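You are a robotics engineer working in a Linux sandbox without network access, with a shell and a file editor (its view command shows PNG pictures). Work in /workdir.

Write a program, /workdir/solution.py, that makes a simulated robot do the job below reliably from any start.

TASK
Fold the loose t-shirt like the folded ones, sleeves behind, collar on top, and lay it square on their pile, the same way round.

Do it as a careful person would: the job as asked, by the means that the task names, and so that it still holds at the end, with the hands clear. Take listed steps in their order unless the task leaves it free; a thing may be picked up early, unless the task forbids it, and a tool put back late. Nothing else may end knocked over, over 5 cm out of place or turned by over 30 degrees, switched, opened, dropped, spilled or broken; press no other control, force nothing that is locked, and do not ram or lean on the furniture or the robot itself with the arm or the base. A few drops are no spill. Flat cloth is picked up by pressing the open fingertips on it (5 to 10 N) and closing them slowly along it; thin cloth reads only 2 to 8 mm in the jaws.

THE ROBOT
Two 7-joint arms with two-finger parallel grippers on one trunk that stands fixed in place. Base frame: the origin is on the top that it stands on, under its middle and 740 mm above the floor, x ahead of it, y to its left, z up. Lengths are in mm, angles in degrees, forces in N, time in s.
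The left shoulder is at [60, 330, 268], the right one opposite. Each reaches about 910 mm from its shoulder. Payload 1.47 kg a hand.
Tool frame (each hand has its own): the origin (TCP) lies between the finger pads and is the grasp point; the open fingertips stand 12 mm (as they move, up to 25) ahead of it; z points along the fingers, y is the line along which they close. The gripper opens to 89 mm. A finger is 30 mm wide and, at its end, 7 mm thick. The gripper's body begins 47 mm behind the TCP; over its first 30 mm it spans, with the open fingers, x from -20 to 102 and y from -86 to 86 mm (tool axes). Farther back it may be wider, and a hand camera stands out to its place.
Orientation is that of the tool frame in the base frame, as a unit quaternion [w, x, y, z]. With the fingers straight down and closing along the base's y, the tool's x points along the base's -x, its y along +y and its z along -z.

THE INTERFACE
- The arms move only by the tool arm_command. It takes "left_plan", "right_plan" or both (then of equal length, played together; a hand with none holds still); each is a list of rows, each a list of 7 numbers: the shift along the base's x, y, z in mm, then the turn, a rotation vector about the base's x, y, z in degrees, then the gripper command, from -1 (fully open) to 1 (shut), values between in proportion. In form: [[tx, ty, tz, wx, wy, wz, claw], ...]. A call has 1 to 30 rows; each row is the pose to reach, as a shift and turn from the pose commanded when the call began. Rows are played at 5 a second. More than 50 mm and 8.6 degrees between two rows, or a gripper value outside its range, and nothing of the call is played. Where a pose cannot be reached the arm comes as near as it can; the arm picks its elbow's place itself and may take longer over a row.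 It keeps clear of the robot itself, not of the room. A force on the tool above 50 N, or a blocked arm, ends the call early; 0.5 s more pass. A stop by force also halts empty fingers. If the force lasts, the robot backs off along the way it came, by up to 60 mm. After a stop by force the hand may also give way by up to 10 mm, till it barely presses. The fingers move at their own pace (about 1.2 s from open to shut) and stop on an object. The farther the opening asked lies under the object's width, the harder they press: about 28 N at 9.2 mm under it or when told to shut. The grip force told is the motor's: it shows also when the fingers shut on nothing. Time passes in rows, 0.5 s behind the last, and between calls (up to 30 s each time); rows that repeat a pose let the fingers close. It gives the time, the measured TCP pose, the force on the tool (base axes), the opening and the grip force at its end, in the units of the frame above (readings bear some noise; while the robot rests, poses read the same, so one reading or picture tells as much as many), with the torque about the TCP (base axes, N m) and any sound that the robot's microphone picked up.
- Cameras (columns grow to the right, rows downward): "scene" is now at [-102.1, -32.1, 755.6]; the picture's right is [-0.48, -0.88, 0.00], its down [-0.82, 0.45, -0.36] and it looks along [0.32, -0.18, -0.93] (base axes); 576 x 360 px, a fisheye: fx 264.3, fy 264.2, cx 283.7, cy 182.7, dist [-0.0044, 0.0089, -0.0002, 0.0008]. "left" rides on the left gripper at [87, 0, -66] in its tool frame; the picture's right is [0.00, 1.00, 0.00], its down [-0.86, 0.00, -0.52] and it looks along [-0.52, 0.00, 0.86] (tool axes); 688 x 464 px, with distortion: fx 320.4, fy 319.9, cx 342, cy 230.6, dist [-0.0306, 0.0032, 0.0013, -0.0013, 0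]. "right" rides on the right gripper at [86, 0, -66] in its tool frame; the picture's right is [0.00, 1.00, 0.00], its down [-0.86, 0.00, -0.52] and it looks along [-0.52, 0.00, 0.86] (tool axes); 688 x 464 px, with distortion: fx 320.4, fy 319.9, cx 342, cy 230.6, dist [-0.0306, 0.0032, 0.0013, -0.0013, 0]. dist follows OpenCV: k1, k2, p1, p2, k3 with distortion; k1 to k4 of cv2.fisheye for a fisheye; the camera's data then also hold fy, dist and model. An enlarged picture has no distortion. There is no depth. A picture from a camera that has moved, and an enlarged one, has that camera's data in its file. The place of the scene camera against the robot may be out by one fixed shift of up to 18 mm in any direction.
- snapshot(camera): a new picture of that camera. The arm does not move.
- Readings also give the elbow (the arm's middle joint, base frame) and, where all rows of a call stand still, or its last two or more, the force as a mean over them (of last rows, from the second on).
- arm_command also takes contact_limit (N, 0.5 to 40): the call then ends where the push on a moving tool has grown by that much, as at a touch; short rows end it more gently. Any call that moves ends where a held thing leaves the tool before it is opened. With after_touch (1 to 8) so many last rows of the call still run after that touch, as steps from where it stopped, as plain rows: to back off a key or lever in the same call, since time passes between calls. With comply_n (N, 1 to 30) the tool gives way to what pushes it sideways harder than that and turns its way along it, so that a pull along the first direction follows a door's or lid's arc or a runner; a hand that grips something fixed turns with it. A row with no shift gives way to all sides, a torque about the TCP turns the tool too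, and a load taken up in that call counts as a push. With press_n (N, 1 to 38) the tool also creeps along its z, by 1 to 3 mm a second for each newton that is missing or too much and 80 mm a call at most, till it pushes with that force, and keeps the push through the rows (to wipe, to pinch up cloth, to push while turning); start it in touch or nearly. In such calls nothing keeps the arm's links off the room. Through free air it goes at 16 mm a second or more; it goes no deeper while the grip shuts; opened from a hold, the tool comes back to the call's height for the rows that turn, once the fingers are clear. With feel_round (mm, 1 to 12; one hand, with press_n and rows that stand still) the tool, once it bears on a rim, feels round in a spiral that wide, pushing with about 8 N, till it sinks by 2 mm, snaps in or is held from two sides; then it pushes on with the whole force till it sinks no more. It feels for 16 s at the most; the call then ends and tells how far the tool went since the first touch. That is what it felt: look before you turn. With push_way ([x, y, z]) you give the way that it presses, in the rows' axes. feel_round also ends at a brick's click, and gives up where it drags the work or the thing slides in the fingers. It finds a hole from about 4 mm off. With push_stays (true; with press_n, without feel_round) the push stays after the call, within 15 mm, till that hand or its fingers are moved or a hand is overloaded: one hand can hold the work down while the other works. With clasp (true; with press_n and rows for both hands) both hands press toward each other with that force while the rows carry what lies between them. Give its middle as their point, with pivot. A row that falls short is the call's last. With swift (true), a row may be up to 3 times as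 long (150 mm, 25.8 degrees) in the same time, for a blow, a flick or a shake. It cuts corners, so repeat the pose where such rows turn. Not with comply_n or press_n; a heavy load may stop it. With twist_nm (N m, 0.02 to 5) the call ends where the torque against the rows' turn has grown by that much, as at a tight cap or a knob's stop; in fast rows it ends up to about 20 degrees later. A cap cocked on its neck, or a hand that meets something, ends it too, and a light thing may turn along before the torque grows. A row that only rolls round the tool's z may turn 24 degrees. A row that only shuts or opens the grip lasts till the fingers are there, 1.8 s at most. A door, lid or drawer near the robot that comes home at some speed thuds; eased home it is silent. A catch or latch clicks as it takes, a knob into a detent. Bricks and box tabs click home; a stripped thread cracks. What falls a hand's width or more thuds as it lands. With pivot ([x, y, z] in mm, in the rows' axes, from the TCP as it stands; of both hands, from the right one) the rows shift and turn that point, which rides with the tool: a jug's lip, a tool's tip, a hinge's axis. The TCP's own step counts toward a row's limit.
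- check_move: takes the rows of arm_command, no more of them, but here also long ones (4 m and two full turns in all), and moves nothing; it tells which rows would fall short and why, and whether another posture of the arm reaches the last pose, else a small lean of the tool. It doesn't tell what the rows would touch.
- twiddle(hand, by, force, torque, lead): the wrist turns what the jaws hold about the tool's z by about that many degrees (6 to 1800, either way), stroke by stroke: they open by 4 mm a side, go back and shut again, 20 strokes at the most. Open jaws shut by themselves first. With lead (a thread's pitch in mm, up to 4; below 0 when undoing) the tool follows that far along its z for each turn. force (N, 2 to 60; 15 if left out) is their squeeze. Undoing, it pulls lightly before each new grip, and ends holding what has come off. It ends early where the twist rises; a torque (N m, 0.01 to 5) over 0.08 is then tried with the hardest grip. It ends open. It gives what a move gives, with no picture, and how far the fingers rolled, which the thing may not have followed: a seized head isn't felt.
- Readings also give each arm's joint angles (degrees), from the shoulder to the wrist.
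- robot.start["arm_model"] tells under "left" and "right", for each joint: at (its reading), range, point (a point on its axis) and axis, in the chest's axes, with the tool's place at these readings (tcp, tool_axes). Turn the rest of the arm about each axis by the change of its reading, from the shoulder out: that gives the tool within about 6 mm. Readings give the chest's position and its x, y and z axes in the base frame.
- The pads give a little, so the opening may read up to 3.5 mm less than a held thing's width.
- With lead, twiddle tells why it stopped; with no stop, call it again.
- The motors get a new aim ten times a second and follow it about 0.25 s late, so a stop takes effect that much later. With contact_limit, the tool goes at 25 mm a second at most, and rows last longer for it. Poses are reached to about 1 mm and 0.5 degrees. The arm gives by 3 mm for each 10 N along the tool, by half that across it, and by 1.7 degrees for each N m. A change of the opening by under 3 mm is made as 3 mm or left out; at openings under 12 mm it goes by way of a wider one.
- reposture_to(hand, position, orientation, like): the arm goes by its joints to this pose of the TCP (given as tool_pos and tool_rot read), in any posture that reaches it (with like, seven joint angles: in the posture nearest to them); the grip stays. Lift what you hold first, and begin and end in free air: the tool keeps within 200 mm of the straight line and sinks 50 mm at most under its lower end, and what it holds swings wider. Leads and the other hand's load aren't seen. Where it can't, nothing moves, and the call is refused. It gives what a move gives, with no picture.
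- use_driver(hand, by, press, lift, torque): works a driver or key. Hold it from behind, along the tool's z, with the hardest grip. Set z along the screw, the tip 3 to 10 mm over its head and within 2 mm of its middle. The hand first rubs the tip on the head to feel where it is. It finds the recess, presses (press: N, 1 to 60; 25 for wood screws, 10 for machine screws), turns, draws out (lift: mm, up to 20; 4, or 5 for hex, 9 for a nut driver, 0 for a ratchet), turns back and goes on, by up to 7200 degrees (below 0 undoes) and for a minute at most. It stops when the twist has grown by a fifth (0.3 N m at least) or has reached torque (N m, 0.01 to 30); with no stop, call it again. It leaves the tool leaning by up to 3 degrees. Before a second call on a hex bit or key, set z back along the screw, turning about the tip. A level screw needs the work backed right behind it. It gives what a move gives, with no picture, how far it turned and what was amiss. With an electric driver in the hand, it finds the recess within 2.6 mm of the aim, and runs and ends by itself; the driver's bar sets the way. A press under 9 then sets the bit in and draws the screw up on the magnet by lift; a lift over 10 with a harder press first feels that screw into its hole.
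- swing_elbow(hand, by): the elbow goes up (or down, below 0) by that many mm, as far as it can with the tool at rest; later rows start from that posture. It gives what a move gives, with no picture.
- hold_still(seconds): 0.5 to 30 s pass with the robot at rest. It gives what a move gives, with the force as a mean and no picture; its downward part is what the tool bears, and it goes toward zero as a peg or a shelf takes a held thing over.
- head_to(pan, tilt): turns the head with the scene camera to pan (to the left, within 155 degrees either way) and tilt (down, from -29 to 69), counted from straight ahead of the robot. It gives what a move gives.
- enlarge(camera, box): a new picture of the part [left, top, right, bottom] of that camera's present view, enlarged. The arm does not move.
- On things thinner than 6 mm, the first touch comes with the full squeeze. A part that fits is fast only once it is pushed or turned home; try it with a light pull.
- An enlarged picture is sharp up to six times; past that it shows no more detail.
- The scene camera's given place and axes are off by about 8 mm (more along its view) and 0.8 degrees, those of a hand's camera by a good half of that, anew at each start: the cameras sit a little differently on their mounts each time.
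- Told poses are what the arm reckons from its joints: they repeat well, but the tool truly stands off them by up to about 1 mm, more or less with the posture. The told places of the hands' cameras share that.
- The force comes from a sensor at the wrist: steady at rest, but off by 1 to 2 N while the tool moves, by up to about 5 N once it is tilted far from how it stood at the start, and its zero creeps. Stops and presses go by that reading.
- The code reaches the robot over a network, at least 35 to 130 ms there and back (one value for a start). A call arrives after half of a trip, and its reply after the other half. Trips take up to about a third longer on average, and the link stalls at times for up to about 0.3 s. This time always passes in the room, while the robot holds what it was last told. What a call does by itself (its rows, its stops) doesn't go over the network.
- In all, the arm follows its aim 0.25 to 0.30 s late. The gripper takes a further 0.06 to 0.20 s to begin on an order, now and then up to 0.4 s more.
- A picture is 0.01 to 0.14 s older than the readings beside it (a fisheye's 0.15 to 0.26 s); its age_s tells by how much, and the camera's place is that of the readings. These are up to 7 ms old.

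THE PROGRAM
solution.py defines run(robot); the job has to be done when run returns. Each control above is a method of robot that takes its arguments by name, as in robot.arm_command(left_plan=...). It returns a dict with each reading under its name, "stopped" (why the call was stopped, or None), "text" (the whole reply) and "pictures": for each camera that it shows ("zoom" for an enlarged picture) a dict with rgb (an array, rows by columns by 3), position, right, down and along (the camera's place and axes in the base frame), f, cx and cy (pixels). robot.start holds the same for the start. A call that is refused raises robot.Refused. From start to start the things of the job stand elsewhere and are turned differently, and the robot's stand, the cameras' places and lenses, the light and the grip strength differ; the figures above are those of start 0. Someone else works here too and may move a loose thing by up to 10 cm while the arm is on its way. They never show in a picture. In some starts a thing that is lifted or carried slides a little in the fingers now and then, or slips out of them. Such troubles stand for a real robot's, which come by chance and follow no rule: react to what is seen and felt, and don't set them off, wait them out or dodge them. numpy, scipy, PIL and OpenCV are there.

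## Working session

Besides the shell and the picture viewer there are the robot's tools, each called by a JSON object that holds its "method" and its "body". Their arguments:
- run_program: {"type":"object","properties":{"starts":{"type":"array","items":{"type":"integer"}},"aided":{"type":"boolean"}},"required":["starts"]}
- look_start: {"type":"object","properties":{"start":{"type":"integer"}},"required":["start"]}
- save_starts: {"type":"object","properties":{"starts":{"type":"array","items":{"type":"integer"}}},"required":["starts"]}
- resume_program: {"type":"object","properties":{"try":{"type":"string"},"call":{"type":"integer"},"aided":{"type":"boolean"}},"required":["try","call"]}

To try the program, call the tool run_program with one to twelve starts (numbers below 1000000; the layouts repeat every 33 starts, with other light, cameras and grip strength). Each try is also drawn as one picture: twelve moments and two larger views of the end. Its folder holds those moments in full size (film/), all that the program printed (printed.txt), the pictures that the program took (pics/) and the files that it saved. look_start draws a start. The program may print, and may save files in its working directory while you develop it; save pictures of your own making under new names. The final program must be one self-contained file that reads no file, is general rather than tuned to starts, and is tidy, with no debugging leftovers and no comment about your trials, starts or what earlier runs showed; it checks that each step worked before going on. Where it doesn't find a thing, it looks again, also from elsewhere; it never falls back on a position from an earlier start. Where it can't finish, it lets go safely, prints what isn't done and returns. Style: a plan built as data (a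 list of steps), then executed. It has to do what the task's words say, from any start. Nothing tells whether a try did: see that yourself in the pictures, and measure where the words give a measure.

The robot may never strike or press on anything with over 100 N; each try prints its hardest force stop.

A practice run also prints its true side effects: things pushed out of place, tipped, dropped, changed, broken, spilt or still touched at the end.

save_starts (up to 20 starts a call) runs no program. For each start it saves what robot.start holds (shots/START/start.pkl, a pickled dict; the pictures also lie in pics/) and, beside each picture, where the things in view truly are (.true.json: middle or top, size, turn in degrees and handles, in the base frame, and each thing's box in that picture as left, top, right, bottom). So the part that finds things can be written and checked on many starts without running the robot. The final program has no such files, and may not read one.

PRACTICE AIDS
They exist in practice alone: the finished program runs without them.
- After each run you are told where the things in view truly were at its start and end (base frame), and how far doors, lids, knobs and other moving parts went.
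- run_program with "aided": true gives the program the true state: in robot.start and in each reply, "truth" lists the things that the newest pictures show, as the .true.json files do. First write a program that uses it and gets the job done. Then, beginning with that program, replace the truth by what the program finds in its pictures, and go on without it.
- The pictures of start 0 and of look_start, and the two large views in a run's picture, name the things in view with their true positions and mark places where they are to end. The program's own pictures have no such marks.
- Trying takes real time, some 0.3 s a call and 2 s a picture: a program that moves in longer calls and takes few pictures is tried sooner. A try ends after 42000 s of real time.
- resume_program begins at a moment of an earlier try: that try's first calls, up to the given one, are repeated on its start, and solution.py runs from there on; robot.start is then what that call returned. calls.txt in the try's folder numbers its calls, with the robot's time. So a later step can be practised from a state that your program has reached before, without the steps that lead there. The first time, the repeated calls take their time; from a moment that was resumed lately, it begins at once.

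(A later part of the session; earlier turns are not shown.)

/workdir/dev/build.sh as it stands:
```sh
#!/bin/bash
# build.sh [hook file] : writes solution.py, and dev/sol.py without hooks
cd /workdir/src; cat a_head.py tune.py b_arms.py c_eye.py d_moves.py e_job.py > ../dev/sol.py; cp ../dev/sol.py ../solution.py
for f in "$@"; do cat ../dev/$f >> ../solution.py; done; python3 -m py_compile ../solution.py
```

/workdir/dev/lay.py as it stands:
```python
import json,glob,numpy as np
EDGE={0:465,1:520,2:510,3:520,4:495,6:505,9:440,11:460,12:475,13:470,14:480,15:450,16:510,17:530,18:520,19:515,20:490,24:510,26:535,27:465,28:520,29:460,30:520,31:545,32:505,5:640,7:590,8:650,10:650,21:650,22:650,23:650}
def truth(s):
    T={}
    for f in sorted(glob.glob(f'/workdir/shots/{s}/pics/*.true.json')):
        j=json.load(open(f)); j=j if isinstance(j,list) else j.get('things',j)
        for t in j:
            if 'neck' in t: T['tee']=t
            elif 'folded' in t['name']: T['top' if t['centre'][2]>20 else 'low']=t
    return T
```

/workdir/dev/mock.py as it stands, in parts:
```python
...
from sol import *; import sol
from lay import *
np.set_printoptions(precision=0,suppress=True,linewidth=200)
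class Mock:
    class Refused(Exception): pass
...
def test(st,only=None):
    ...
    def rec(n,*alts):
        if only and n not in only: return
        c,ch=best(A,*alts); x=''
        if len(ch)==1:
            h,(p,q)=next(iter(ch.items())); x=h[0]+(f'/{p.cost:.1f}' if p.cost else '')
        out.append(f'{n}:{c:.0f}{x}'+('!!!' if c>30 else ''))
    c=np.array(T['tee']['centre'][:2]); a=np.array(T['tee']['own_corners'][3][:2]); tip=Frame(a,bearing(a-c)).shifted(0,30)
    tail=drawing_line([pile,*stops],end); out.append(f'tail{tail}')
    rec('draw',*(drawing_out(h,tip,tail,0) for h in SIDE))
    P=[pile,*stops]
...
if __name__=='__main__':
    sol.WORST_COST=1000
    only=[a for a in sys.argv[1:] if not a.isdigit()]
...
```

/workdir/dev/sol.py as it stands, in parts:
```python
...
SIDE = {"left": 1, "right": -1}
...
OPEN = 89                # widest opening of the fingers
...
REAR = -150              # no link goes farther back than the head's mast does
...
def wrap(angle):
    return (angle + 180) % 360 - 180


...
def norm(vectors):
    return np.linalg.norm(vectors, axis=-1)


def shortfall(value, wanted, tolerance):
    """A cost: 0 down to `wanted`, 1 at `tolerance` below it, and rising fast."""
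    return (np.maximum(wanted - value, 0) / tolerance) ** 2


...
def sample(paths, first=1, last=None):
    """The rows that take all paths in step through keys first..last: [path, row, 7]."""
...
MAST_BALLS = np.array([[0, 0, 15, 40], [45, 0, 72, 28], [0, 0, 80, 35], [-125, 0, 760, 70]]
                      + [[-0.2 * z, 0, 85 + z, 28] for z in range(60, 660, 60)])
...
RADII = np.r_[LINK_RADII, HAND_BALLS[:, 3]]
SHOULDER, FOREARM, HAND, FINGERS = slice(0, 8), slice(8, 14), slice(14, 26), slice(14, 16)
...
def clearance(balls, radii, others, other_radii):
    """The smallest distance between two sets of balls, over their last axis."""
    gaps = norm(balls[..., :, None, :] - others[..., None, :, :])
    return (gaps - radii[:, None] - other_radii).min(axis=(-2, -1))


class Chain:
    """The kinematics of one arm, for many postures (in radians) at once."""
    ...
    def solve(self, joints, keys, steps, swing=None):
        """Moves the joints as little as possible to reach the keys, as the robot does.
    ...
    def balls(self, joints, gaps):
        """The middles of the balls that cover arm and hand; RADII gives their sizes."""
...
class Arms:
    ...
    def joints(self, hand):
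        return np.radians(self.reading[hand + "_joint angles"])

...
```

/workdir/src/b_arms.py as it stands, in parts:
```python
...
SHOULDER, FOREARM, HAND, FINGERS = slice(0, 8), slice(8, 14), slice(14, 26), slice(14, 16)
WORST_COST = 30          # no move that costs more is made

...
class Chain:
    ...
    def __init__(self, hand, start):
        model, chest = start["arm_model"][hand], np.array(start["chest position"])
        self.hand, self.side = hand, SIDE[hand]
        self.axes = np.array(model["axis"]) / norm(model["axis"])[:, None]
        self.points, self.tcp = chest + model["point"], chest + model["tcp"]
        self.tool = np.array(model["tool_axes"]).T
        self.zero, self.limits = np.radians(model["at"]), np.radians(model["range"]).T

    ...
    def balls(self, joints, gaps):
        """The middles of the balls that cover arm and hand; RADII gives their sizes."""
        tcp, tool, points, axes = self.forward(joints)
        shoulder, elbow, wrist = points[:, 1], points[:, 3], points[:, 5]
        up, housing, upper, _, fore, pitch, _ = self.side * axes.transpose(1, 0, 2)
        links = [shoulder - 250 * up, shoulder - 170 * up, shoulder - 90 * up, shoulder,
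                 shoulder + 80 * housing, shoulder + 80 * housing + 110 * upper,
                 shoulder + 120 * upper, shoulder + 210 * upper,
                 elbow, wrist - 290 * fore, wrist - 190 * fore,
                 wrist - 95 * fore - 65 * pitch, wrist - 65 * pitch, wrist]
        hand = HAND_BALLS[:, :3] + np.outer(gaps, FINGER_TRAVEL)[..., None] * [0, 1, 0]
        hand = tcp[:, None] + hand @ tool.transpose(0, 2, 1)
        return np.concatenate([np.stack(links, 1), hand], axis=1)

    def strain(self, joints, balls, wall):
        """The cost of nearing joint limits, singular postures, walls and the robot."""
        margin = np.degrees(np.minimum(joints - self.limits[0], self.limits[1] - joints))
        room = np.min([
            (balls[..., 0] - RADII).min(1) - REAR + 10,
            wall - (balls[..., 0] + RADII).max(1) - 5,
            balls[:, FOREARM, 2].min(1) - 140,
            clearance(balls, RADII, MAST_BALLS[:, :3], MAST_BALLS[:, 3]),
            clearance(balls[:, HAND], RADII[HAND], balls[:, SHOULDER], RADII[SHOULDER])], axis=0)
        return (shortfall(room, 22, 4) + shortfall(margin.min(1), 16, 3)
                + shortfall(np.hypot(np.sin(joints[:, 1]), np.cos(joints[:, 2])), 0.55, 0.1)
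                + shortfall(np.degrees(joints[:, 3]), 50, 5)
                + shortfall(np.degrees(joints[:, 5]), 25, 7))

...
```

```bash
cd /workdir && sed -i 's/= self.side \* axes.transpose(1, 0, 2)/= -self.side * axes.transpose(1, 0, 2)/' src/b_arms.py && bash dev/build.sh && cd dev && (python3 mock.py 0 1 2 3 4 5 6 7 8 9 10 11 12 13 14 15 > m1.txt & python3 mock.py 16 17 18 19 20 21 22 23 24 26 27 28 29 30 31 32 > m2.txt; wait; cat m1.txt m2.txt)
```

```text
 0 pile[274. 341.] site[55.  0.]0 ->[] tail[330. 110.] draw:607l!!! str:inf!!! lay:inf!!! side:inf!!! side:inf!!! half:inf!!! turn:inf!!! carry:484l/0.8!!! 2s
 1 pile[321. 390.] site[100.   0.]0 ->[] tail[330. 150.] draw:inf!!! str:59!!! lay:786!!! side:inf!!! side:inf!!! half:48!!! turn:inf!!! carry:483l!!! 3s
 2 pile[253. 151.] site[ 90. -15.]0 ->[([351., 170.]), ([323., 317.])] tail[330. -70.] draw:551r/4.5!!! push:668l!!! push:0l push:1l push:0l str:inf!!! lay:inf!!! side:inf!!! side:inf!!! half:741!!! turn:inf!!! carry:435l/0.8!!! 2s
 3 pile[198. 157.] site[100.   0.]0 ->[([326., 177.]), ([303., 325.])] tail[330. -50.] draw:337r/3.0!!! push:853l!!! push:0l push:4l push:0l str:inf!!! lay:781!!! side:inf!!! side:inf!!! half:48!!! turn:inf!!! carry:483l/0.8!!! 3s
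 4 pile[279. 409.] site[75.  0.]0 ->[] tail[330. 150.] draw:3l/3.0 str:80!!! lay:inf!!! side:inf!!! side:inf!!! half:inf!!! turn:inf!!! carry:484l/0.8!!! 2s
 5 pile[ 275. -282.] site[70. 15.]7 ->[] tail[330. 350.] draw:inf!!! str:416!!! lay:inf!!! side:inf!!! side:inf!!! half:97!!! turn:inf!!! carry:inf!!! 2s
 6 pile[190. 120.] site[ 85. -15.]0 ->[([320., 120.]), ([320., 330.])] tail[ 330. -110.] draw:156r!!! push:531r/2.5!!! push:44r/2.5!!! push:3l push:0l str:inf!!! lay:inf!!! side:inf!!! side:inf!!! half:inf!!! turn:inf!!! carry:439l/0.8!!! 2s
 7 pile[ 106. -542.] site[70.  0.]0 ->[] tail[330. 150.] draw:41r/1.5!!! str:83!!! lay:inf!!! side:inf!!! side:inf!!! half:inf!!! turn:inf!!! carry:486r/2.5!!! 3s
 8 pile[ 221. -165.] site[70.  0.]0 ->[([ 321., -162.]), ([ 327., -341.])] tail[330. 430.] draw:inf!!! push:inf!!! push:55r/2.5!!! push:0r push:0r str:inf!!! lay:inf!!! side:inf!!! side:inf!!! half:inf!!! turn:inf!!! carry:488r/5.0!!! 3s
 9 pile[166. 545.] site[55.  0.]0 ->[] tail[310. 150.] draw:inf!!! str:965!!! lay:inf!!! side:inf!!! side:inf!!! half:inf!!! turn:inf!!! carry:482l/0.8!!! 2s
10 pile[ 285. -226.] site[70. 15.]7 ->[([ 377., -187.]), ([ 424., -297.])] tail[330. 430.] draw:inf!!! push:inf!!! push:0r push:0r push:2r/1.2 str:inf!!! lay:inf!!! side:inf!!! side:inf!!! half:96!!! turn:inf!!! carry:inf!!! 3s
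11 pile[271. 268.] site[ 55. -30.]-7 ->[] tail[330.  50.] draw:993l!!! str:inf!!! lay:inf!!! side:659!!! side:inf!!! half:79!!! turn:inf!!! carry:inf!!! 2s
12 pile[167. 511.] site[55.  0.]0 ->[] tail[330. 150.] draw:964l/3.0!!! str:92!!! lay:inf!!! side:inf!!! side:inf!!! half:inf!!! turn:inf!!! carry:483l/0.8!!! 2s
13 pile[185. 550.] site[55.  0.]0 ->[] tail[330. 150.] draw:inf!!! str:93!!! lay:inf!!! side:inf!!! side:inf!!! half:inf!!! turn:inf!!! carry:484l/0.8!!! 2s
14 pile[259. 145.] site[60.  0.]-7 ->[([299., 142.]), ([311., 322.])] tail[330. -90.] draw:inf!!! push:inf!!! push:inf!!! push:1l push:0l str:inf!!! lay:inf!!! side:inf!!! side:inf!!! half:72!!! turn:inf!!! carry:inf!!! 2s
15 pile[169. 523.] site[55.  0.]0 ->[] tail[330. 150.] draw:13l/3.0 str:92!!! lay:inf!!! side:inf!!! side:inf!!! half:inf!!! turn:inf!!! carry:482l!!! 2s
16 pile[321. 382.] site[90.  0.]0 ->[] tail[330. 150.] draw:inf!!! str:71!!! lay:inf!!! side:inf!!! side:inf!!! half:291!!! turn:inf!!! carry:483l!!! 2s
17 pile[318. 222.] site[110. -15.]-7 ->[([347., 307.])] tail[330. -10.] draw:632r/4.5!!! push:5l push:0l str:inf!!! lay:504!!! side:inf!!! side:inf!!! half:54!!! turn:inf!!! carry:inf!!! 2s
18 pile[275. 258.] site[100. -45.]-7 ->[] tail[330. -10.] draw:inf!!! str:inf!!! lay:295!!! side:662!!! side:inf!!! half:84!!! turn:inf!!! carry:307r/0.8!!! 2s
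19 pile[252. 482.] site[95.  0.]0 ->[] tail[330. 150.] draw:11l/3.0 str:67!!! lay:893!!! side:inf!!! side:inf!!! half:71!!! turn:inf!!! carry:483l!!! 3s
20 pile[212. 513.] site[70.  0.]0 ->[] tail[330. 150.] draw:148l/3.0!!! str:84!!! lay:inf!!! side:inf!!! side:inf!!! half:inf!!! turn:inf!!! carry:483l!!! 2s
21 pile[ 217. -117.] site[110.  30.]7 ->[([ 299., -277.])] tail[450. 410.] draw:662l!!! push:33r!!! push:1r str:28 lay:156!!! side:inf!!! side:inf!!! half:65!!! turn:inf!!! carry:250l/7.5!!! 3s
22 pile[ 273. -402.] site[70.  0.]0 ->[] tail[330. 230.] draw:2r/1.5 str:31!!! lay:inf!!! side:inf!!! side:inf!!! half:inf!!! turn:inf!!! carry:488r/5.0!!! 3s
23 pile[ 219. -143.] site[70.  0.]7 ->[([ 315., -115.]), ([ 373., -317.])] tail[530. 430.] draw:599l!!! push:inf!!! push:559l/1.2!!! push:0r push:0r str:2 lay:inf!!! side:inf!!! side:inf!!! half:74!!! turn:inf!!! carry:inf!!! 3s
24 pile[300. 341.] site[ 90. -30.]0 ->[] tail[330.  90.] draw:119l/3.0!!! str:926!!! lay:915!!! side:inf!!! side:inf!!! half:921!!! turn:inf!!! carry:442l/0.8!!! 2s
26 pile[295. 279.] site[115. -30.]-7 ->[] tail[330.  50.] draw:760r/4.5!!! str:inf!!! lay:111!!! side:inf!!! side:inf!!! half:64!!! turn:inf!!! carry:inf!!! 2s
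27 pile[266. 210.] site[ 55. -15.]-7 ->[([332., 234.]), ([311., 290.])] tail[330. -10.] draw:inf!!! push:inf!!! push:0l push:8l push:0l str:inf!!! lay:inf!!! side:inf!!! side:inf!!! half:57!!! turn:inf!!! carry:inf!!! 2s
28 pile[233.  68.] site[100. -30.]-7 ->[([295., 300.])] tail[ 250. -110.] draw:242r!!! push:inf!!! push:15l/1.2 str:inf!!! lay:749!!! side:inf!!! side:inf!!! half:64!!! turn:inf!!! carry:inf!!! 2s
29 pile[216. 169.] site[55.  0.]-7 ->[([345., 187.]), ([328., 306.])] tail[330. -50.] draw:inf!!! push:inf!!! push:0l push:1l push:0l str:inf!!! lay:inf!!! side:inf!!! side:inf!!! half:65!!! turn:inf!!! carry:inf!!! 2s
30 pile[281. 512.] site[100.   0.]0 ->[] tail[330. 150.] draw:3l/3.0 str:60!!! lay:788!!! side:inf!!! side:inf!!! half:47!!! turn:inf!!! carry:483l!!! 3s
31 pile[237. 141.] site[115. -30.]0 ->[([277., 135.]), ([305., 313.])] tail[ 330. -110.] draw:118r/3.0!!! push:inf!!! push:596r/2.5!!! push:1l push:0l str:inf!!! lay:228!!! side:inf!!! side:inf!!! half:87!!! turn:inf!!! carry:440l/0.8!!! 3s
32 pile[265. 154.] site[ 85. -30.]-7 ->[([316., 295.])] tail[ 330. -110.] draw:inf!!! push:473l!!! push:0l str:inf!!! lay:inf!!! side:inf!!! side:inf!!! half:68!!! turn:inf!!! carry:inf!!! 2s
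```

```bash
cd /workdir/dev && cat > why.py <<'EOF'
from sol import *
def why(A,ch):
    out=[]; tr={}
    rows=sample([p for p,_ in ch.values()])
    counts=np.cumsum(np.max([p.rows for p,_ in ch.values()],axis=0))
    for (h,(p,q)),rr in zip(ch.items(),rows):
        c=A.chains[h]; j=q[None]; W={}; tr[h]=[]
        for n,k in enumerate(np.vstack([p.keys[0],rr])):
            j,e=c.solve(j,k[None],3); b=c.balls(j,k[None,6]); tr[h].append(b[0])
            for name,(v,cost) in {**c.terms(j,b,A.wall),'err':(e,e**2)}.items():
                if cost[0]>W.get(name,(0.7,))[0]: W[name]=(cost[0],v[0],int(np.searchsorted(counts,n)),np.degrees(j[0]))
        out.append(f'   {h} yaw{wrap(p.keys[0][3]):.0f} pc{p.cost:.1f} q0{np.degrees(q).round()}: '+' | '.join(f'{n}={w[1]:.1f}(c{w[0]:.0f} key{w[2]}'+(f' q{w[3].round()}' if n in('lim','sing') else '')+')' for n,w in W.items()))
    for h in SIDE:
        if h not in tr: tr[h]=A.chains[h].balls(A.joints(h)[None],[OPEN])
    L,R=np.array(tr['left']),np.array(tr['right'])
    g=norm(L[:,:,None]-R[:,None])-RADII[:,None]-RADII; n,a,b=np.unravel_index(g.argmin(),g.shape)
    out.append(f'   apart {g.min():.0f} key{int(np.searchsorted(counts,n))} balls {a},{b}')
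    return '\n'.join(out)
def terms(self,joints,balls,wall):
    margin = np.degrees(np.minimum(joints - self.limits[0], self.limits[1] - joints)).min(1)
    R=dict(rear=(balls[..., 0] - RADII).min(1) - REAR + 10,wall=wall - (balls[..., 0] + RADII).max(1) - 5,fore=balls[:, FOREARM, 2].min(1) - 140,
       mast=clearance(balls, RADII, MAST_BALLS[:, :3], MAST_BALLS[:, 3]),own=clearance(balls[:, HAND], RADII[HAND], balls[:, SHOULDER], RADII[SHOULDER]))
    T={k:(v,shortfall(v,22,4)) for k,v in R.items()}
    s=np.hypot(np.sin(joints[:, 1]), np.cos(joints[:, 2])); d=np.degrees(joints)
    T.update(lim=(margin,shortfall(margin,16,3)),sing=(s,shortfall(s,.55,.1)),j4=(d[:,3],shortfall(d[:,3],50,5)),j6=(d[:,5],shortfall(d[:,5],25,7)))
    return T
Chain.terms=terms
EOF
python3 - <<'EOF'
import re
s=open('/workdir/dev/mock.py').read()
s=s.replace("from lay import *","from lay import *\nfrom why import why\nimport os; V=float(os.environ.get('V',1e9))")
s=s.replace("        out.append(f'{n}:{c:.0f}{x}'+('!!!' if c>30 else ''))","        out.append(f'{n}:{c:.0f}{x}'+('!!!' if c>30 else ''))\n        if c>V and ch: out.append('\\n'+why(A,ch)+'\\n')")
s=s.replace("sol.WORST_COST=1000","sol.WORST_COST=1e7")
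open('/workdir/dev/mock.py','w').write(s)
EOF
V=5 python3 mock.py 19 0 7
```

```text
19 pile[252. 482.] site[95.  0.]0 ->[] tail[330. 150.] draw:11l/3.0 
   left yaw-72 pc3.0 q0[ 57. -45. -14. 163. -17.  76. -18.]: lim=7.9(c7 key2 q[ 57. -20. -20. 173. -23.  41. -14.]) | sing=0.4(c1 key7 q[ 119.   -2.  -65.  119.   -2.   62. -124.]) | err=1.4(c2 key7)
   apart 45 key10 balls 24,17
 str:67!!! 
   left yaw-79 pc0.0 q0[ 45. -36.  -0. 161.  -0.  55. -34.]: lim=12.0(c2 key2 q[ 45. -10.   0. 169.  -0.  21. -34.]) | rear=-8.9(c60 key5)
   right yaw101 pc0.0 q0[ 54. -41. -36. 158. -26.  60. -62.]: err=2.5(c6 key4)
   apart 166 key4 balls 20,20
 lay:893!!! 
   left yaw45 pc3.0 q0[ 174.   55. -140.  163.   46.   79.   48.]: rear=-58.3(c403 key0) | lim=-9.2(c70 key11 q[ 184.   53. -141.  158.   39.   91.   62.]) | err=19.3(c374 key8) | sing=0.3(c8 key8 q[ 134.   -5. -105.  144.   -3.   39.   77.])
   right yaw-45 pc3.0 q0[ 174.   55. -140.  163.   46.   79.   48.]: rear=-58.2(c402 key0) | lim=-9.2(c70 key11 q[ 184.   52. -141.  158.   39.   91.   62.]) | err=19.0(c362 key8) | sing=0.3(c8 key8 q[ 135.    9. -102.  148.   19.   42.   62.])
   apart 169 key4 balls 22,22
 side:inf!!! side:inf!!! half:71!!! 
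   left yaw90 pc0.0 q0[-97. -12. 123. 123.  28.  48.  99.]: err=6.0(c36 key8) | lim=2.1(c21 key16 q[-94.  23. 157. 179. -17.  12. 170.]) | j6=11.8(c4 key16)
   right yaw-90 pc0.0 q0[-98. -12. 123. 123.  28.  48.  99.]: err=5.8(c33 key8) | lim=2.2(c21 key16 q[-94.  23. 157. 179. -17.  12. 170.]) | j6=11.8(c4 key16)
   apart 56 key0 balls 22,22
 turn:inf!!! carry:483l!!! 
   left yaw-90 pc0.0 q0[ 142.   58. -104.  131.   57.   78.  -79.]: rear=-65.3(c477 key4) | mast=-46.3(c292 key3) | lim=-18.3(c131 key10 q[ 135.   67. -193.  152.  -12.   94. -146.])
   apart 130 key4 balls 20,4
 3s
 0 pile[274. 341.] site[55.  0.]0 ->[] tail[330. 110.] draw:607l!!! 
   left yaw-38 pc0.0 q0[ 134.  118. -127.  137.   84.  134.  -34.]: rear=-15.8(c89 key3) | fore=-64.9(c472 key3) | mast=-66.6(c491 key4) | lim=-20.0(c144 key6 q[ 117.   59. -139.  104.   41.  120. -195.])
   apart 6 key10 balls 24,17
 str:1115!!! 
   left yaw-79 pc0.0 q0[ -1. -43.  49. 154.  35.  62. -58.]: rear=-110.6(c1100 key5) | sing=0.3(c4 key3 q[-20. -16.  78. 161.  37.  27. -55.]) | err=8.0(c64 key4)
   right yaw101 pc0.0 q0[ 44. -43. -34. 160. -26.  61. -70.]: lim=12.9(c1 key2 q[ 51. -14. -50. 168. -28.  24. -73.]) | err=1.4(c2 key4) | rear=13.3(c5 key5)
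   apart 166 key4 balls 20,20
 lay:3428!!! 
   left yaw-135 pc3.0 q0[  -1.  -68.   40.  167.   50.   88. -129.]: rear=-100.9(c943 key0) | lim=6.8(c9 key1 q[  -4.  -50.   67.  174.   75.   63. -139.]) | err=6.5(c42 key8) | sing=0.3(c7 key7 q[ -45.    3.   74.  144.   -4.   36. -103.])
   right yaw135 pc3.0 q0[  -1.  -68.   40.  167.   50.   88. -129.]: rear=-100.8(c943 key0) | lim=6.8(c9 key1 q[  -4.  -50.   67.  174.   75.   63. -139.]) | err=6.6(c43 key8) | sing=0.3(c7 key7 q[ -45.    3.   74.  144.   -4.   36. -103.])
   apart 103 key4 balls 20,20
 side:inf!!! side:inf!!! half:2056!!! 
   left yaw90 pc0.0 q0[-59.   7.  90. 132.   4.  42. 118.]: sing=0.1(c18 key0 q[-59.   7.  90. 132.   4.  42. 118.]) | err=31.9(c1017 key8) | rear=-106.0(c1024 key19) | lim=9.1(c5 key18 q[ 18. -60.  70. 172.  78.  58. 111.])
   right yaw-90 pc0.0 q0[-59.   7.  90. 132.   4.  42. 118.]: sing=0.1(c18 key0 q[-59.   7.  90. 132.   4.  42. 118.]) | err=32.1(c1028 key8) | rear=-105.9(c1023 key19) | lim=9.1(c5 key18 q[ 18. -60.  70. 172.  78.  58. 111.])
   apart 56 key3 balls 22,22
 turn:inf!!! carry:484l/0.8!!! 
   left yaw90 pc0.8 q0[ 142.   58. -104.  131.   57.   78.  101.]: rear=-65.4(c477 key4) | mast=-46.3(c291 key3) | lim=11.9(c2 key4 q[ 163.   61. -119.  134.   50.   88.  112.])
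   apart 212 key3 balls 10,4
 2s
 7 pile[ 106. -542.] site[70.  0.]0 ->[] tail[330. 150.] draw:41r/1.5!!! 
   right yaw-62 pc1.5 q0[-107.   87.  139.  171.  -42.   94.  130.]: lim=-1.1(c32 key1 q[-115.   74.  105.  182.  -75.   74.  129.]) | err=1.2(c2 key1)
   apart 142 key6 balls 16,14
 str:83!!! 
   left yaw-79 pc0.0 q0[ 45. -36.  -0. 161.  -0.  55. -34.]: lim=11.9(c2 key2 q[ 45. -10.  -0. 169.  -0.  21. -34.]) | rear=-13.8(c80 key5)
   right yaw101 pc0.0 q0[ 53. -41. -36. 158. -26.  60. -62.]: err=1.5(c2 key4)
   apart 166 key4 balls 20,20
 lay:1653!!! 
   left yaw45 pc3.0 q0[ 173.   66. -137.  165.   51.   88.   47.]: rear=-90.8(c795 key0) | lim=-8.9(c69 key12 q[ 184.   58. -131.  165.   50.   90.   60.]) | err=1.0(c1 key4) | wall=7.9(c13 key5)
   right yaw-45 pc3.0 q0[ 173.   66. -137.  165.   51.   88.   47.]: rear=-90.8(c795 key0) | lim=-8.9(c69 key12 q[ 184.   58. -131.  165.   50.   90.   60.]) | err=1.0(c1 key4) | wall=7.9(c13 key5)
   apart 169 key4 balls 22,22
 side:inf!!! side:inf!!! half:2317!!! 
   left yaw90 pc0.0 q0[-70. -27.  93. 126.  47.  57.  87.]: sing=0.4(c1 key7 q[-73. -24.  97. 127.  45.  53.  87.]) | wall=11.0(c8 key4) | err=2.4(c6 key8) | rear=-114.1(c1157 key19) | lim=9.3(c5 key18 q[ 16. -64.  72. 172.  80.  63. 110.])
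   right yaw-90 pc0.0 q0[-70. -27.  93. 126.  47.  57.  87.]: sing=0.4(c1 key7 q[-73. -24.  97. 127.  45.  53.  87.]) | wall=11.0(c8 key4) | err=2.4(c6 key8) | rear=-114.1(c1158 key19) | lim=9.3(c5 key18 q[ 16. -64.  72. 172.  80.  63. 110.])
   apart 44 key4 balls 9,9
 turn:inf!!! carry:486r/2.5!!! 
   right yaw-90 pc2.5 q0[ 142.   58. -104.  131.   57.   78.  101.]: rear=-65.4(c477 key4) | mast=-46.2(c291 key3) | lim=-39.0(c337 key6 q[  99.   71. -146.  136.   34.  109.  214.])
   apart 149 key3 balls 5,10
 3s
```

```bash
cd /workdir/dev && cat base1.py exp6.py; ls ../runs | tr '\n' ' '; ls ../runs/011_start52 ../runs/011_start52/film; head -c 3000 ../runs/011_start52/log.txt
```

```text
import time, pickle
import numpy as np, cv2
from scipy.spatial.transform import Rotation as Rot
HANDS=('left','right'); SIDE={'left':1,'right':-1}; OTHER={'left':'right','right':'left'}
LOG=open('log.txt','w')
def log(*a): print(*a,file=LOG,flush=True)
def ori(c,lean=(0,0)):
    """fingers down, camera toward azimuth c; lean: horizontal vector (deg) toward which the fingertips point"""
    return Rot.from_rotvec([lean[1],-lean[0],0],degrees=True)*Rot.from_euler('z',c+180,degrees=True)*Rot.from_euler('y',180,degrees=True)
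def quat(r):
    q=r.as_quat(); return [float(q[3]),float(q[0]),float(q[1]),float(q[2])]
def claw(gap): return float(np.clip(1-2*gap/89.,-1,1))
def tee(o):
    for t in o.get('truth',[]):
        if 'neck' in t: return t
def wrap(a): return (a+180)%360-180
def azim(v): return float(np.degrees(np.arctan2(v[1],v[0])))
def unit(v): v=np.asarray(v,float); return v/np.linalg.norm(v)
def dirv(a): return np.array([np.cos(np.radians(a)),np.sin(np.radians(a))])
def base(h): return np.array([60.,330.*SIDE[h]])
class R:
    """pose = [x,y,z,c,leanx,leany,gap]"""
    def __init__(s,robot):
        s.r=robot; s.last=robot.start; s.n=0; s.cmd={}; s.stale={h:1 for h in HANDS}
        s.g={h:(s.last[h+'_finger_gap']) if s.last[h+'_finger_force']<10 else 0. for h in HANDS}
    def pos(s,h): return np.array(s.last[h+'_tool_pos'],float)
    def rot(s,h):
        q=s.last[h+'_tool_rot']; return Rot.from_quat([q[1],q[2],q[3],q[0]])
    def pose(s,h):
        r=s.rot(h); z=r.apply([0,0,1]); a=np.degrees(np.arccos(np.clip(-z[2],-1,1))); l=z[:2]/max(np.linalg.norm(z[:2]),1e-9)*a
        x=(Rot.from_rotvec([l[1],-l[0],0],degrees=True).inv()*r).apply([1,0,0]); p=s.pos(h); az=azim(p[:2]-base(h))
        return np.array([*p,az+wrap(azim(x)-az),*l,s.g[h]])
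    def call(s,name,**k):
        t=time.time(); o=getattr(s.r,name)(**k); s.n+=1
        if 'left_tool_pos' in o: s.last=o
        L=s.last
        if name not in('snapshot','enlarge'):
            log(f"#{s.n} {name[:9]} r{time.time()-t:.0f} t={L['time']}",*[f"{h[0]}:{np.round(s.pose(h)[:4],1).tolist()} F{L[h+'_force']} g{L[h+'_finger_gap']} e{np.round(L[h+'_elbow']).astype(int).tolist()}".replace(', ',',') for h in HANDS],(o.get('stopped') or '')[:110])
        return o
    def go(s,step=45.,turn=8.,**k):
        T={h:k.pop(h) for h in HANDS if h in k}
        W={}
        for h,ws in T.items():
            if s.stale[h] or np.linalg.norm(s.cmd[h][:3]-s.pos(h))>8: s.cmd[h]=s.pose(h); s.stale[h]=max(0,s.stale[h]-1)
            W[h]=[s.cmd[h]]
            for w in ws:
                q=W[h][-1].copy()
                if isinstance(w,dict):
                    for kk,v in w.items():
                        if kk=='p': q[:len(v)]=v
                        elif kk=='d': q[:len(v)]+=v
                        elif kk=='lean': q[4:6]=v
                        elif kk in('z','c','g'): q[{'z':2,'c':3,'g':6}[kk]]=v
                else: q[:len(w)]=w
                W[h].append(q)
        rows={h:[] for h in T}; h0=list(T)[0]
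        for i in range(len(T[h0])):
            w=T[h0][i]; st=w.get('step',step) if isinstance(w,dict) else step
            n=w.get('n',1) if isinstance(w,dict) else 1
            for h in T:
                a,b=W[h][i],W[h][i+1]; n=max(n,np.linalg.norm(b[:3]-a[:3])/st,np.linalg.norm(b[3:6]-a[3:6])/turn)
            n=int(np.ceil(n))
            for h in T: rows[h]+=[W[h][i]+(W[h][i+1]-W[h][i])*j/n for j in range(1,n+1)]
        N=len(rows[h0])
        for i0 in range(0,N,30):
            P={}
            for h in T:
                p0=s.cmd[h][:3]; r0=ori(s.cmd[h][3],s.cmd[h][4:6]).inv()
                P[h+'_plan']=[[*map(float,q[:3]-p0),*map(float,(ori(q[3],q[4:6])*r0).as_rotvec(degrees=True)),claw(q[6])] for q in rows[h][i0:i0+30]]
                s.cmd[h]=rows[h][i0:i0+30][-1]; s.g[h]=s.cmd[h][6]
            o=s.call('arm_command',**P,**k)
            if o['stopped'] or 'press_n' in k:
                for h in T: s.stale[h]=2
            if o['stopped']: break
        return o
    def shot(s,name,cam='scene',box=None):
        o=s.call('enlarge',camera=cam,box=box) if box else s.call('snapshot',camera=cam)
        t=tee(o); log(f'#{s.n} shot',name,cam,t and (np.array(t['own_corners']).astype(int).tolist(),t['neck'],t['lies_open'],t['top_z']))
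        return o

def ext(g): return float(np.interp(g,[0,20,40,60,75,89],[24.7,25.7,24.4,21.3,17.5,12.5]))
def home(r):
    r.call('head_to',pan=0,tilt=64)
    for h,s in SIDE.items():
        r.call('reposture_to',hand=h,position=[400,s*260,330],orientation=quat(ori(0)),like=[80,-35,-50,128,-27,80,0]); r.stale[h]=1
def pickc(h,p,along,pref=None):
    az=azim(np.array(p[:2])-base(h)) if pref is None else pref
    return az+(along-az+90)%180-90
def pinch(r,G,g0=45,z0=0.3,n=5,above=70):
    """G: hand -> (p, c)"""
    r.go(**{h:[dict(p=[*p[:2],above+z0],c=c,lean=(0,0),g=g0),dict(z=ext(g0)+z0+8,step=25),dict(z=ext(g0)+z0,n=2),dict(n=1)] for h,(p,c) in G.items()})
    r.go(**{h:[dict(g=g,z=ext(g)+z0+.1*(i%2)) for i,g in enumerate(np.linspace(g0,0,n+1)[1:])]+[dict(n=1)] for h in G})
BOX=[140,70,430,260]
WIG=[0]
def pinch(r,G,g0=45,z0=0.3,n=5,above=70,press=None,lean=None):
    L=lambda h:(lean or {}).get(h,(0,0))
    r.go(**{h:[dict(p=[*p[:2],above+z0],c=c,lean=L(h),g=g0),dict(z=ext(g0)+z0+8,step=25),dict(z=ext(g0)+z0,n=2)] for h,(p,c) in G.items()})
    if press:
        r.go(**{h:[dict(n=3),dict(g=g0*.5),dict(g=0)] for h in G},press_n=press)
    elif WIG[0]: r.go(**{h:[dict(g=g,z=ext(g)+z0,d=dirv(c)*1.2*(-1)**i) for i,g in enumerate([g0*.8,g0*.6,g0*.4,g0*.2,0,0])] for h,(p,c) in G.items()})
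    else: r.go(**{h:[dict(g=0)] for h in G})
def hemlay(r,t,direct,F):
    S,u,v=frame(t); w=np.linalg.norm(np.subtract(*t['own_corners'][:2]))/2
    pinch(r,{h:(S(SIDE[h]*(w-13),13),azim(v)+SIDE[h]*45) for h in HANDS})
    y=140
    r.go(**{k:[dict(p=[350,SIDE[k]*y,450],c=SIDE[k]*45)] for k in HANDS})
    r.shot('hem',box=[140,20,430,220])
    def P(*L): return {k:[dict(p=[x,SIDE[k]*y,z],lean=(l,0),step=st) for x,z,l,st in L] for k in HANDS}
    r.go(**P((560,420,0,48),(560,200,0,48),(450,80,0,45),(130,40,-25,40)))
    if direct:
        r.go(**{k:[dict(p=[130,SIDE[k]*yy,z],lean=(-20,-SIDE[k]*l),step=20) for yy,z,l in ((125,62,5),(100,72,12),(75,65,18),(2*F-140+3,42,22))] for k in HANDS})
    r.go(**{k:[dict(g=30,n=2,d=[0,0,2]),dict(d=[0,SIDE[k]*10,50]),dict(p=[400,SIDE[k]*260,300],lean=(0,0))] for k in HANDS})
    return tee(r.shot('flat',box=NEAR))
def fold(r,moves,hgt,zend,n=8,**k):
    pinch(r,{h:(a,c) for h,(a,b,c) in moves.items()},**k)
    r.go(**{h:arc(a,b,hgt*np.linalg.norm(a-b)/2,zend,n=n,z0=r.pos(h)[2])+[dict(g=30,n=2,d=[0,0,2]),dict(d=[0,0,60])] for h,(a,b,c) in moves.items()})
def run(robot):
    r=R(robot); st=which(robot)
    SM,HM,CM,WIG[0]={19:(0,0,0,0),52:(0,0,1,1),85:(0,1,0,0),4:(0,2,0,1),37:(1,0,0,0),70:(1,1,0,1),1:(1,2,1,0),67:(2,0,2,1),30:(2,1,0,0),63:(1,0,1,1),24:(0,0,0,1),57:(2,2,0,0)}[st]
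    log('variant',st,SM,HM,CM,WIG)
    t,c=sleeves(r); F=97
    t=hemlay(r,t,SM==1,F)
    o=np.mean(t['own_corners'][:2],0)[:2]; v=unit(np.array(t['neck'][:2])-o); u=np.array([-v[1],v[0]]); S=lambda a,b:o+u*a+v*b; c0=azim(v)
    def M(s,a,b): return (S(s*a,b),S(s*(2*F-a+8),b),c0)
    if SM==0:
        for h,s in SIDE.items():
            fold(r,{h:M(s,170,335),OTHER[h]:M(s,140,35)},.85,38); away(r)
    else:
        if SM==2:
            for h,s in SIDE.items():
                fold(r,{h:M(s,175,325)},.85,38); r.go(**{h:[dict(p=[400,s*260,250])]})
            r.shot('sl',box=NEAR)
            for h,s in SIDE.items():
                fold(r,{OTHER[h]:M(s,140,50)},.85,38); r.go(**{OTHER[h]:[dict(p=[400,-s*260,250])]})
        else:
            for h,s in SIDE.items():
                fold(r,{h:M(s,175,315)},.85,38); r.go(**{h:[dict(p=[400,s*260,250])]})
    t=tee(r.shot('strip',box=NEAR))
    o=np.mean(t['own_corners'][:2],0)[:2]; v=unit(np.array(t['neck'][:2])-o); u=np.array([-v[1],v[0]]); c0=azim(v)
    lean={h:(0,-12*s) for h,s in SIDE.items()}
    if HM==0:
        pinch(r,{h:(S(s*66,378),c0+s*90) for h,s in SIDE.items()},lean=lean,z0=4.5)
        def W(s): return [dict(p=[*S(s*66,458),50],step=25)]+arc(S(s*66,458),S(s*66,80+20),130,48,n=12,z0=50)+[dict(g=30,n=2,d=[0,0,2]),dict(d=[0,0,60])]
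        r.go(**{h:W(s) for h,s in SIDE.items()}); fe,oe=80+205,80
    elif HM==1:
        fold(r,{'right':(S(0,25),S(0,365),c0+90)},.75,45,n=12,z0=1.5); fe,oe=190,395
    else:
        fold(r,{h:(S(s*66,25),S(s*66,365),c0+s*80) for h,s in SIDE.items()},.75,48,n=12,lean=lean,z0=4.5); fe,oe=190,395
    away(r); t=tee(r.shot('packet',box=NEAR)); log(t)
    b=(np.array(t['corners'])[:,:2]-o)@v; b.sort(); log('b',b)
    fe=b[2:].mean() if HM==0 else b[:2].mean()
    h='right'
    if CM==0: p=S(0,fe+np.sign(oe-fe)*16); c=c0+90; dr=np.array([1,0]); Lh=205
    if CM==1: p=S(0,oe+np.sign(fe-oe)*22); c=c0+90; dr=np.array([-1,0]); Lh=185
    if CM==2: p=S(-78,(fe+oe)/2); c=c0; dr=np.array([0,-1]); Lh=175
    pinch(r,{h:(p,c)},g0=60,z0=10,press=7)
    e=np.array([300,0])+dr*100; a=e-dr*(Lh+40)
    r.go(**{h:[dict(p=[*S(0,(fe+oe)/2),Lh+40],step=25),dict(p=[*(a-dr*20),Lh+65],step=25)],'left':[dict(n=1),dict(p=[300,330,230],c=60,lean=(0,-35))]})
    r.shot('hang',box=NEAR); r.shot('hang','left')
    r.go(**{h:[dict(p=[*a,Lh+30]),dict(p=[*(a+dr*70),Lh-5],lean=-dr*15),dict(p=[*e,42],lean=-dr*35),dict(g=35,n=2,d=[0,0,2]),dict(d=[*(dr*35),50])]},step=20)
    away(r); t=tee(r.shot('end',box=NEAR)); log(t)
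    r.go(left=[dict(p=[330,200,130],c=60,lean=(0,-25))]); r.shot('side','left')
003_start5 004_start0 005_start0 005_start1 005_start12 005_start14 005_start15 005_start22 005_start24 005_start28 005_start3 005_start30 005_start4 005_start5 006_start11 006_start5 007_start1 007_start16 007_start19 007_start22 007_start30 007_start4 008_start0 008_start1 008_start12 008_start13 008_start15 008_start16 008_start19 008_start20 008_start24 008_start30 008_start4 008_start9 009_start19 011_start1 011_start19 011_start24 011_start30 011_start37 011_start4 011_start52 011_start57 011_start63 011_start67 011_start70 011_start85 012_start15 012_start29 012_start9 013_start14 013_start21 013_start28 013_start3 ../runs/011_start52:
calls.txt
film
film.png
log.txt
pics
printed.txt
solution.py

../runs/011_start52/film:
00_0s.png
01_14s.png
02_20s.png
03_41s.png
04_47s.png
05_64s.png
06_70s.png
07_82s.png
08_89s.png
09_103s.png
10_110s.png
11_123s.png
variant 52 0 0 1 [1]
#1 head_to r1 t=1.4 l:[477.1,458.3,262.3,180.0] F[-0.1,-0.1,0.0] g88.9 e[78,319,565] r:[462.4,17.8,333.0,180.0] F[0.0,-0.1,0.0] g88.9 e[145,-266,546] 
#2 reposture r2 t=4.7 l:[400.5,259.7,329.9,-0.2] F[0.3,-0.3,0.0] g88.9 e[25,457,535] r:[462.4,17.7,333.0,180.0] F[0.1,0.0,-0.1] g88.9 e[145,-266,546] 
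#3 reposture r2 t=8.8 l:[400.5,259.7,330.0,0.0] F[0.4,-0.3,-0.1] g88.9 e[25,457,535] r:[400.1,-259.9,329.5,-0.0] F[-0.3,0.2,-0.8] g88.9 e[24,-456,535] 
#4 shot heap scene ([[236, 139, 1], [243, 73, 1], [248, 31, 5], [219, 220, 1]], [202.0, 21.0, 1.0], 0.24, 73.0)
#5 arm_comma r11 t=13.9 l:[400.5,259.8,330.0,0.0] F[0.5,-0.4,-0.1] g88.9 e[25,457,535] r:[204.9,232.3,27.2,113.2] F[0.7,-0.4,4.0] g45.6 e[72,-112,470] 
#6 arm_comma r27 t=15.8 l:[400.5,259.7,330.0,0.0] F[0.3,-0.2,0.0] g88.9 e[25,457,535] r:[204.7,233.3,29.3,112.8] F[0.0,0.9,3.6] g4.3 e[71,-111,470] 
#7 arm_comma r68 t=20.3 l:[399.8,450.7,300.3,90.0] F[2.4,2.2,1.2] g88.9 e[10,483,518] r:[329.7,120.1,480.2,0.1] F[-0.1,0.2,-1.2] g3.9 e[130,-165,506] 
#8 shot hang left ([[368, 121, 194], [266, 62, 43], [257, 143, 56], [317, 135, 452]], [329.0, 163.0, 267.0], 0.11, 483.0)
#9 arm_comma r55 t=24.1 l:[399.7,450.4,300.1,90.0] F[2.5,1.9,1.1] g88.9 e[9,483,518] r:[329.5,-260.8,60.3,-0.1] F[-0.4,0.3,-0.6] g3.9 e[55,-478,526] 
#10 shot laid scene ([[387, -39, 11], [270, 12, 1], [242, 111, 4], [319, -244, 32]], [351.0, -54.0, 19.0], 0.28, 62.0)
#11 arm_comma r103 t=30.7 l:[247.2,95.0,26.5,-76.6] F[1.6,1.1,8.7] g45.2 e[100,328,563] r:[329.6,-260.3,60.5,-0.1] F[-0.1,0.5,0.1] g3.9 e[55,-478,526] 
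#12 arm_comma r34 t=32.6 l:[247.8,93.7,29.0,-76.7] F[1.9,0.4,11.7] g4.3 e[100,330,563] r:[329.6,-260.3,60.5,-0.1] F[-0.1,0.5,0.2] g3.9 e[55,-478,526] 
d 364.69095135470525
#13 arm_comma r54 t=35.6 l:[328.9,186.9,380.0,-89.8] F[-0.2,-4.1,-0.6] g3.9 e[76,506,507] r:[329.2,-186.2,381.3,90.2] F[0.3,4.2,-0.6] g3.9 e[119,-524,486] 
#14 arm_comma r79 t=41.3 l:[409.1,187.4,199.7,-90.1] F[0.0,0.0,-0.5] g40.2 e[106,478,522] r:[409.6,-187.1,200.7,90.1] F[0.2,0.5,-0.1] g40.6 e[151,-526,473] 
#15 shot half scene ([[260, -194, 2], [241, 94, 12], [397, 190, 12], [393, -237, 22]], [438.0, -12.0, 16.0], 0.46, 42.0)
#16 arm_comma r8 t=46.6 l:[255.8,81.1,25.5,48.8] F[0.8,-0.3,5.0] g43.7 e[90,299,562] r:[272.2,-180.1,25.8,-41.4] F[-0.8,0.4,4.5] g43.3 e[88,-390,558] 
#17 arm_comma r20 t=48.5 l:[255.2,80.6,27.0,48.9] F[1.3,-1.5,3.6] g3.9 e[90,302,563] r:[273.4,-178.9,27.2,-41.5] F[1.0,0.5,5.2] g3.9 e[87,-390,558] 
#18 arm_comma r28 t=51.2 l:[348.8,139.5,450.9,44.7] F[-0.3,-4.5,-0.7] g3.9 e[60,410,555] r:[349.7,-139.1,451.8,-45.0] F[0.1,4.1,-0.7] g3.9 e[74,-422,551] 
#19 shot hem scene ([[348, -139, 423], [346, 138, 437], [386, 170, 113], [410, -202, 117]], [363.0, 12.0, 52.0], 0.17, 450.0)
#20 arm_comma r54 t=56.6 l:[131.2,138.2,41.3,45.0] F[0.6,-3.1,-1.0] g3.9 e[85,391,558] r:[132.5,-138.5,41.8,-44.9] F[0.2,3.1,-0.1] g3.9 e[107,-413,550] 
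#21 arm_comma r16 t=59.8 l:[399.8,260.9,300.5,44.9] F[0.0,-0.5,0.0] g30.0 e[26
```

```bash
cd /workdir && python3 - <<'EOF'
s=open('src/b_arms.py').read()
s=s.replace("-self.side * axes","self.side * axes").replace("self.hand, self.side = hand, SIDE[hand]","self.hand, self.side = hand, -SIDE[hand]").replace("self.side","self.mirror")
s=s.replace("shortfall(margin.min(1), 16, 3)","shortfall(margin / JOINT_MARGINS, 1, 0.2).max(1)")
s=s.replace("WORST_COST = 30 ","JOINT_MARGINS = np.array([16, 16, 16, 3, 16, 16, 16])\nWORST_COST = 30 ")
open('src/b_arms.py','w').write(s)
s=open('dev/why.py').read()
s=s.replace("self.limits[1] - joints)).min(1)","self.limits[1] - joints)); margin=(margin/JOINT_MARGINS).min(1)").replace("shortfall(margin,16,3)","shortfall(margin,1,.2)")
open('dev/why.py','w').write(s)
EOF
cat > dev/all.sh <<'EOF'
#!/bin/bash
cd /workdir/dev; bash build.sh
export OMP_NUM_THREADS=1 OPENBLAS_NUM_THREADS=1
python3 mock.py 0 1 2 3 4 5 6 7 8 9 10 11 12 13 14 15 "$@" > m1.txt & python3 mock.py 16 17 18 19 20 21 22 23 24 26 27 28 29 30 31 32 "$@" > m2.txt; wait; cat m1.txt m2.txt
EOF
bash dev/all.sh | sed 's/pile\[[^]]*\] //; s/->.*tail\[[^]]*\]//'
```

```text
 0 site[55.  0.]0  draw:2r str:7 lay:4 side:7 side:7 half:82!!! turn:2 carry:2l/0.8 9s
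 1 site[100.   0.]0  draw:3l/3.0 str:4 lay:2 side:1 side:1 half:11 turn:1 carry:1l 9s
 2 site[ 90. -15.]0  draw:9r/3.0 push:3l push:0l push:1l push:0l str:38!!! lay:3 side:1 side:1 half:35!!! turn:2 carry:1l 11s
 3 site[100.   0.]0  draw:1r push:4l push:0l push:1l push:0l str:19 lay:2 side:1 side:1 half:11 turn:1 carry:1l 11s
 4 site[75.  0.]0  draw:2r/1.5 str:4 lay:2 side:1 side:1 half:12 turn:2 carry:2l/0.8 10s
 5 site[70. 15.]7  draw:0l str:111!!! lay:8 side:1 side:3 half:85!!! turn:1 carry:8r/7.5 13s
 6 site[ 85. -15.]0  draw:12r push:17l/1.2 push:0l push:1l push:0l str:46!!! lay:3 side:1 side:1 half:35!!! turn:1 carry:1l 11s
 7 site[70.  0.]0  draw:13l str:3 lay:6 side:3 side:3 half:17 turn:1 carry:413r/2.5!!! 13s
 8 site[70.  0.]0  draw:1l push:130l!!! push:1r push:0r push:0r str:277!!! lay:3 side:3 side:3 half:14 turn:2 carry:8r/7.5 14s
 9 site[55.  0.]0  draw:44l/3.0!!! str:3 lay:7 side:7 side:7 half:82!!! turn:2 carry:46l/1.5!!! 9s
10 site[70. 15.]7  draw:1l push:136l/2.5!!! push:0r push:0r push:2l/1.2 str:264!!! lay:9 side:1 side:3 half:84!!! turn:1 carry:7r/5.0 12s
11 site[ 55. -30.]-7  draw:32r/3.0!!! str:60!!! lay:31!!! side:13 side:2 half:166!!! turn:5 carry:1l/0.8 8s
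12 site[55.  0.]0  draw:3l/3.0 str:3 lay:7 side:7 side:7 half:83!!! turn:2 carry:8l/1.5 8s
13 site[55.  0.]0  draw:7l/3.0 str:3 lay:7 side:7 side:7 half:81!!! turn:2 carry:19l/1.5 8s
14 site[60.  0.]-7  draw:3r push:38l/2.5!!! push:1l push:1l push:0l str:166!!! lay:8 side:4 side:5 half:61!!! turn:1 carry:2l/1.5 9s
15 site[55.  0.]0  draw:2r/1.5 str:3 lay:8 side:7 side:7 half:81!!! turn:1 carry:64l/1.5!!! 8s
16 site[90.  0.]0  draw:2r/1.5 str:7 lay:2 side:1 side:1 half:11 turn:2 carry:1l 10s
17 site[110. -15.]-7  draw:4r/3.0 push:0l push:0l str:17 lay:2 side:1 side:1 half:74!!! turn:1 carry:1l/0.8 10s
18 site[100. -45.]-7  draw:7r/3.0 str:62!!! lay:10 side:1 side:1 half:184!!! turn:1 carry:1l/0.8 9s
19 site[95.  0.]0  draw:2r/1.5 str:7 lay:2 side:1 side:1 half:11 turn:1 carry:2l/0.8 9s
20 site[70.  0.]0  draw:5l/3.0 str:4 lay:6 side:3 side:3 half:14 turn:1 carry:2l/0.8 10s
21 site[110.  30.]7  draw:1l push:7l/2.5 push:1r str:21 lay:6 side:1 side:1 half:120!!! turn:1 carry:8r/7.5 14s
22 site[70.  0.]0  draw:1l str:15 lay:6 side:3 side:3 half:14 turn:1 carry:10r/9.4 13s
23 site[70.  0.]7  draw:1l push:227l/2.5!!! push:1r push:0r push:0r str:2 lay:6 side:3 side:3 half:56!!! turn:1 carry:8r/7.5 14s
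24 site[ 90. -30.]0  draw:1r str:16 lay:6 side:1 side:1 half:78!!! turn:1 carry:2l/1.5 10s
26 site[115. -30.]-7  draw:5r/4.5 str:14 lay:2 side:1 side:1 half:122!!! turn:1 carry:2l/1.5 9s
27 site[ 55. -15.]-7  draw:1r push:17l push:0l push:1l push:0l str:97!!! lay:9 side:10 side:4 half:99!!! turn:2 carry:1l 9s
28 site[100. -30.]-7  draw:223r/3.0!!! push:0l push:9l str:186!!! lay:7 side:1 side:1 half:117!!! turn:1 carry:2l/1.5 9s
29 site[55.  0.]-7  draw:1r push:10l push:0l push:1l push:0l str:119!!! lay:5 side:7 side:8 half:49!!! turn:2 carry:1l 9s
30 site[100.   0.]0  draw:1l str:4 lay:2 side:1 side:1 half:11 turn:1 carry:2l/0.8 8s
31 site[115. -30.]0  draw:5r push:91l/2.5!!! push:1l push:1l push:0l str:42!!! lay:2 side:1 side:1 half:78!!! turn:2 carry:2l/1.5 9s
32 site[ 85. -30.]-7  draw:7r push:0l push:0l str:207!!! lay:9 side:1 side:1 half:133!!! turn:1 carry:1l/0.8 8s
```

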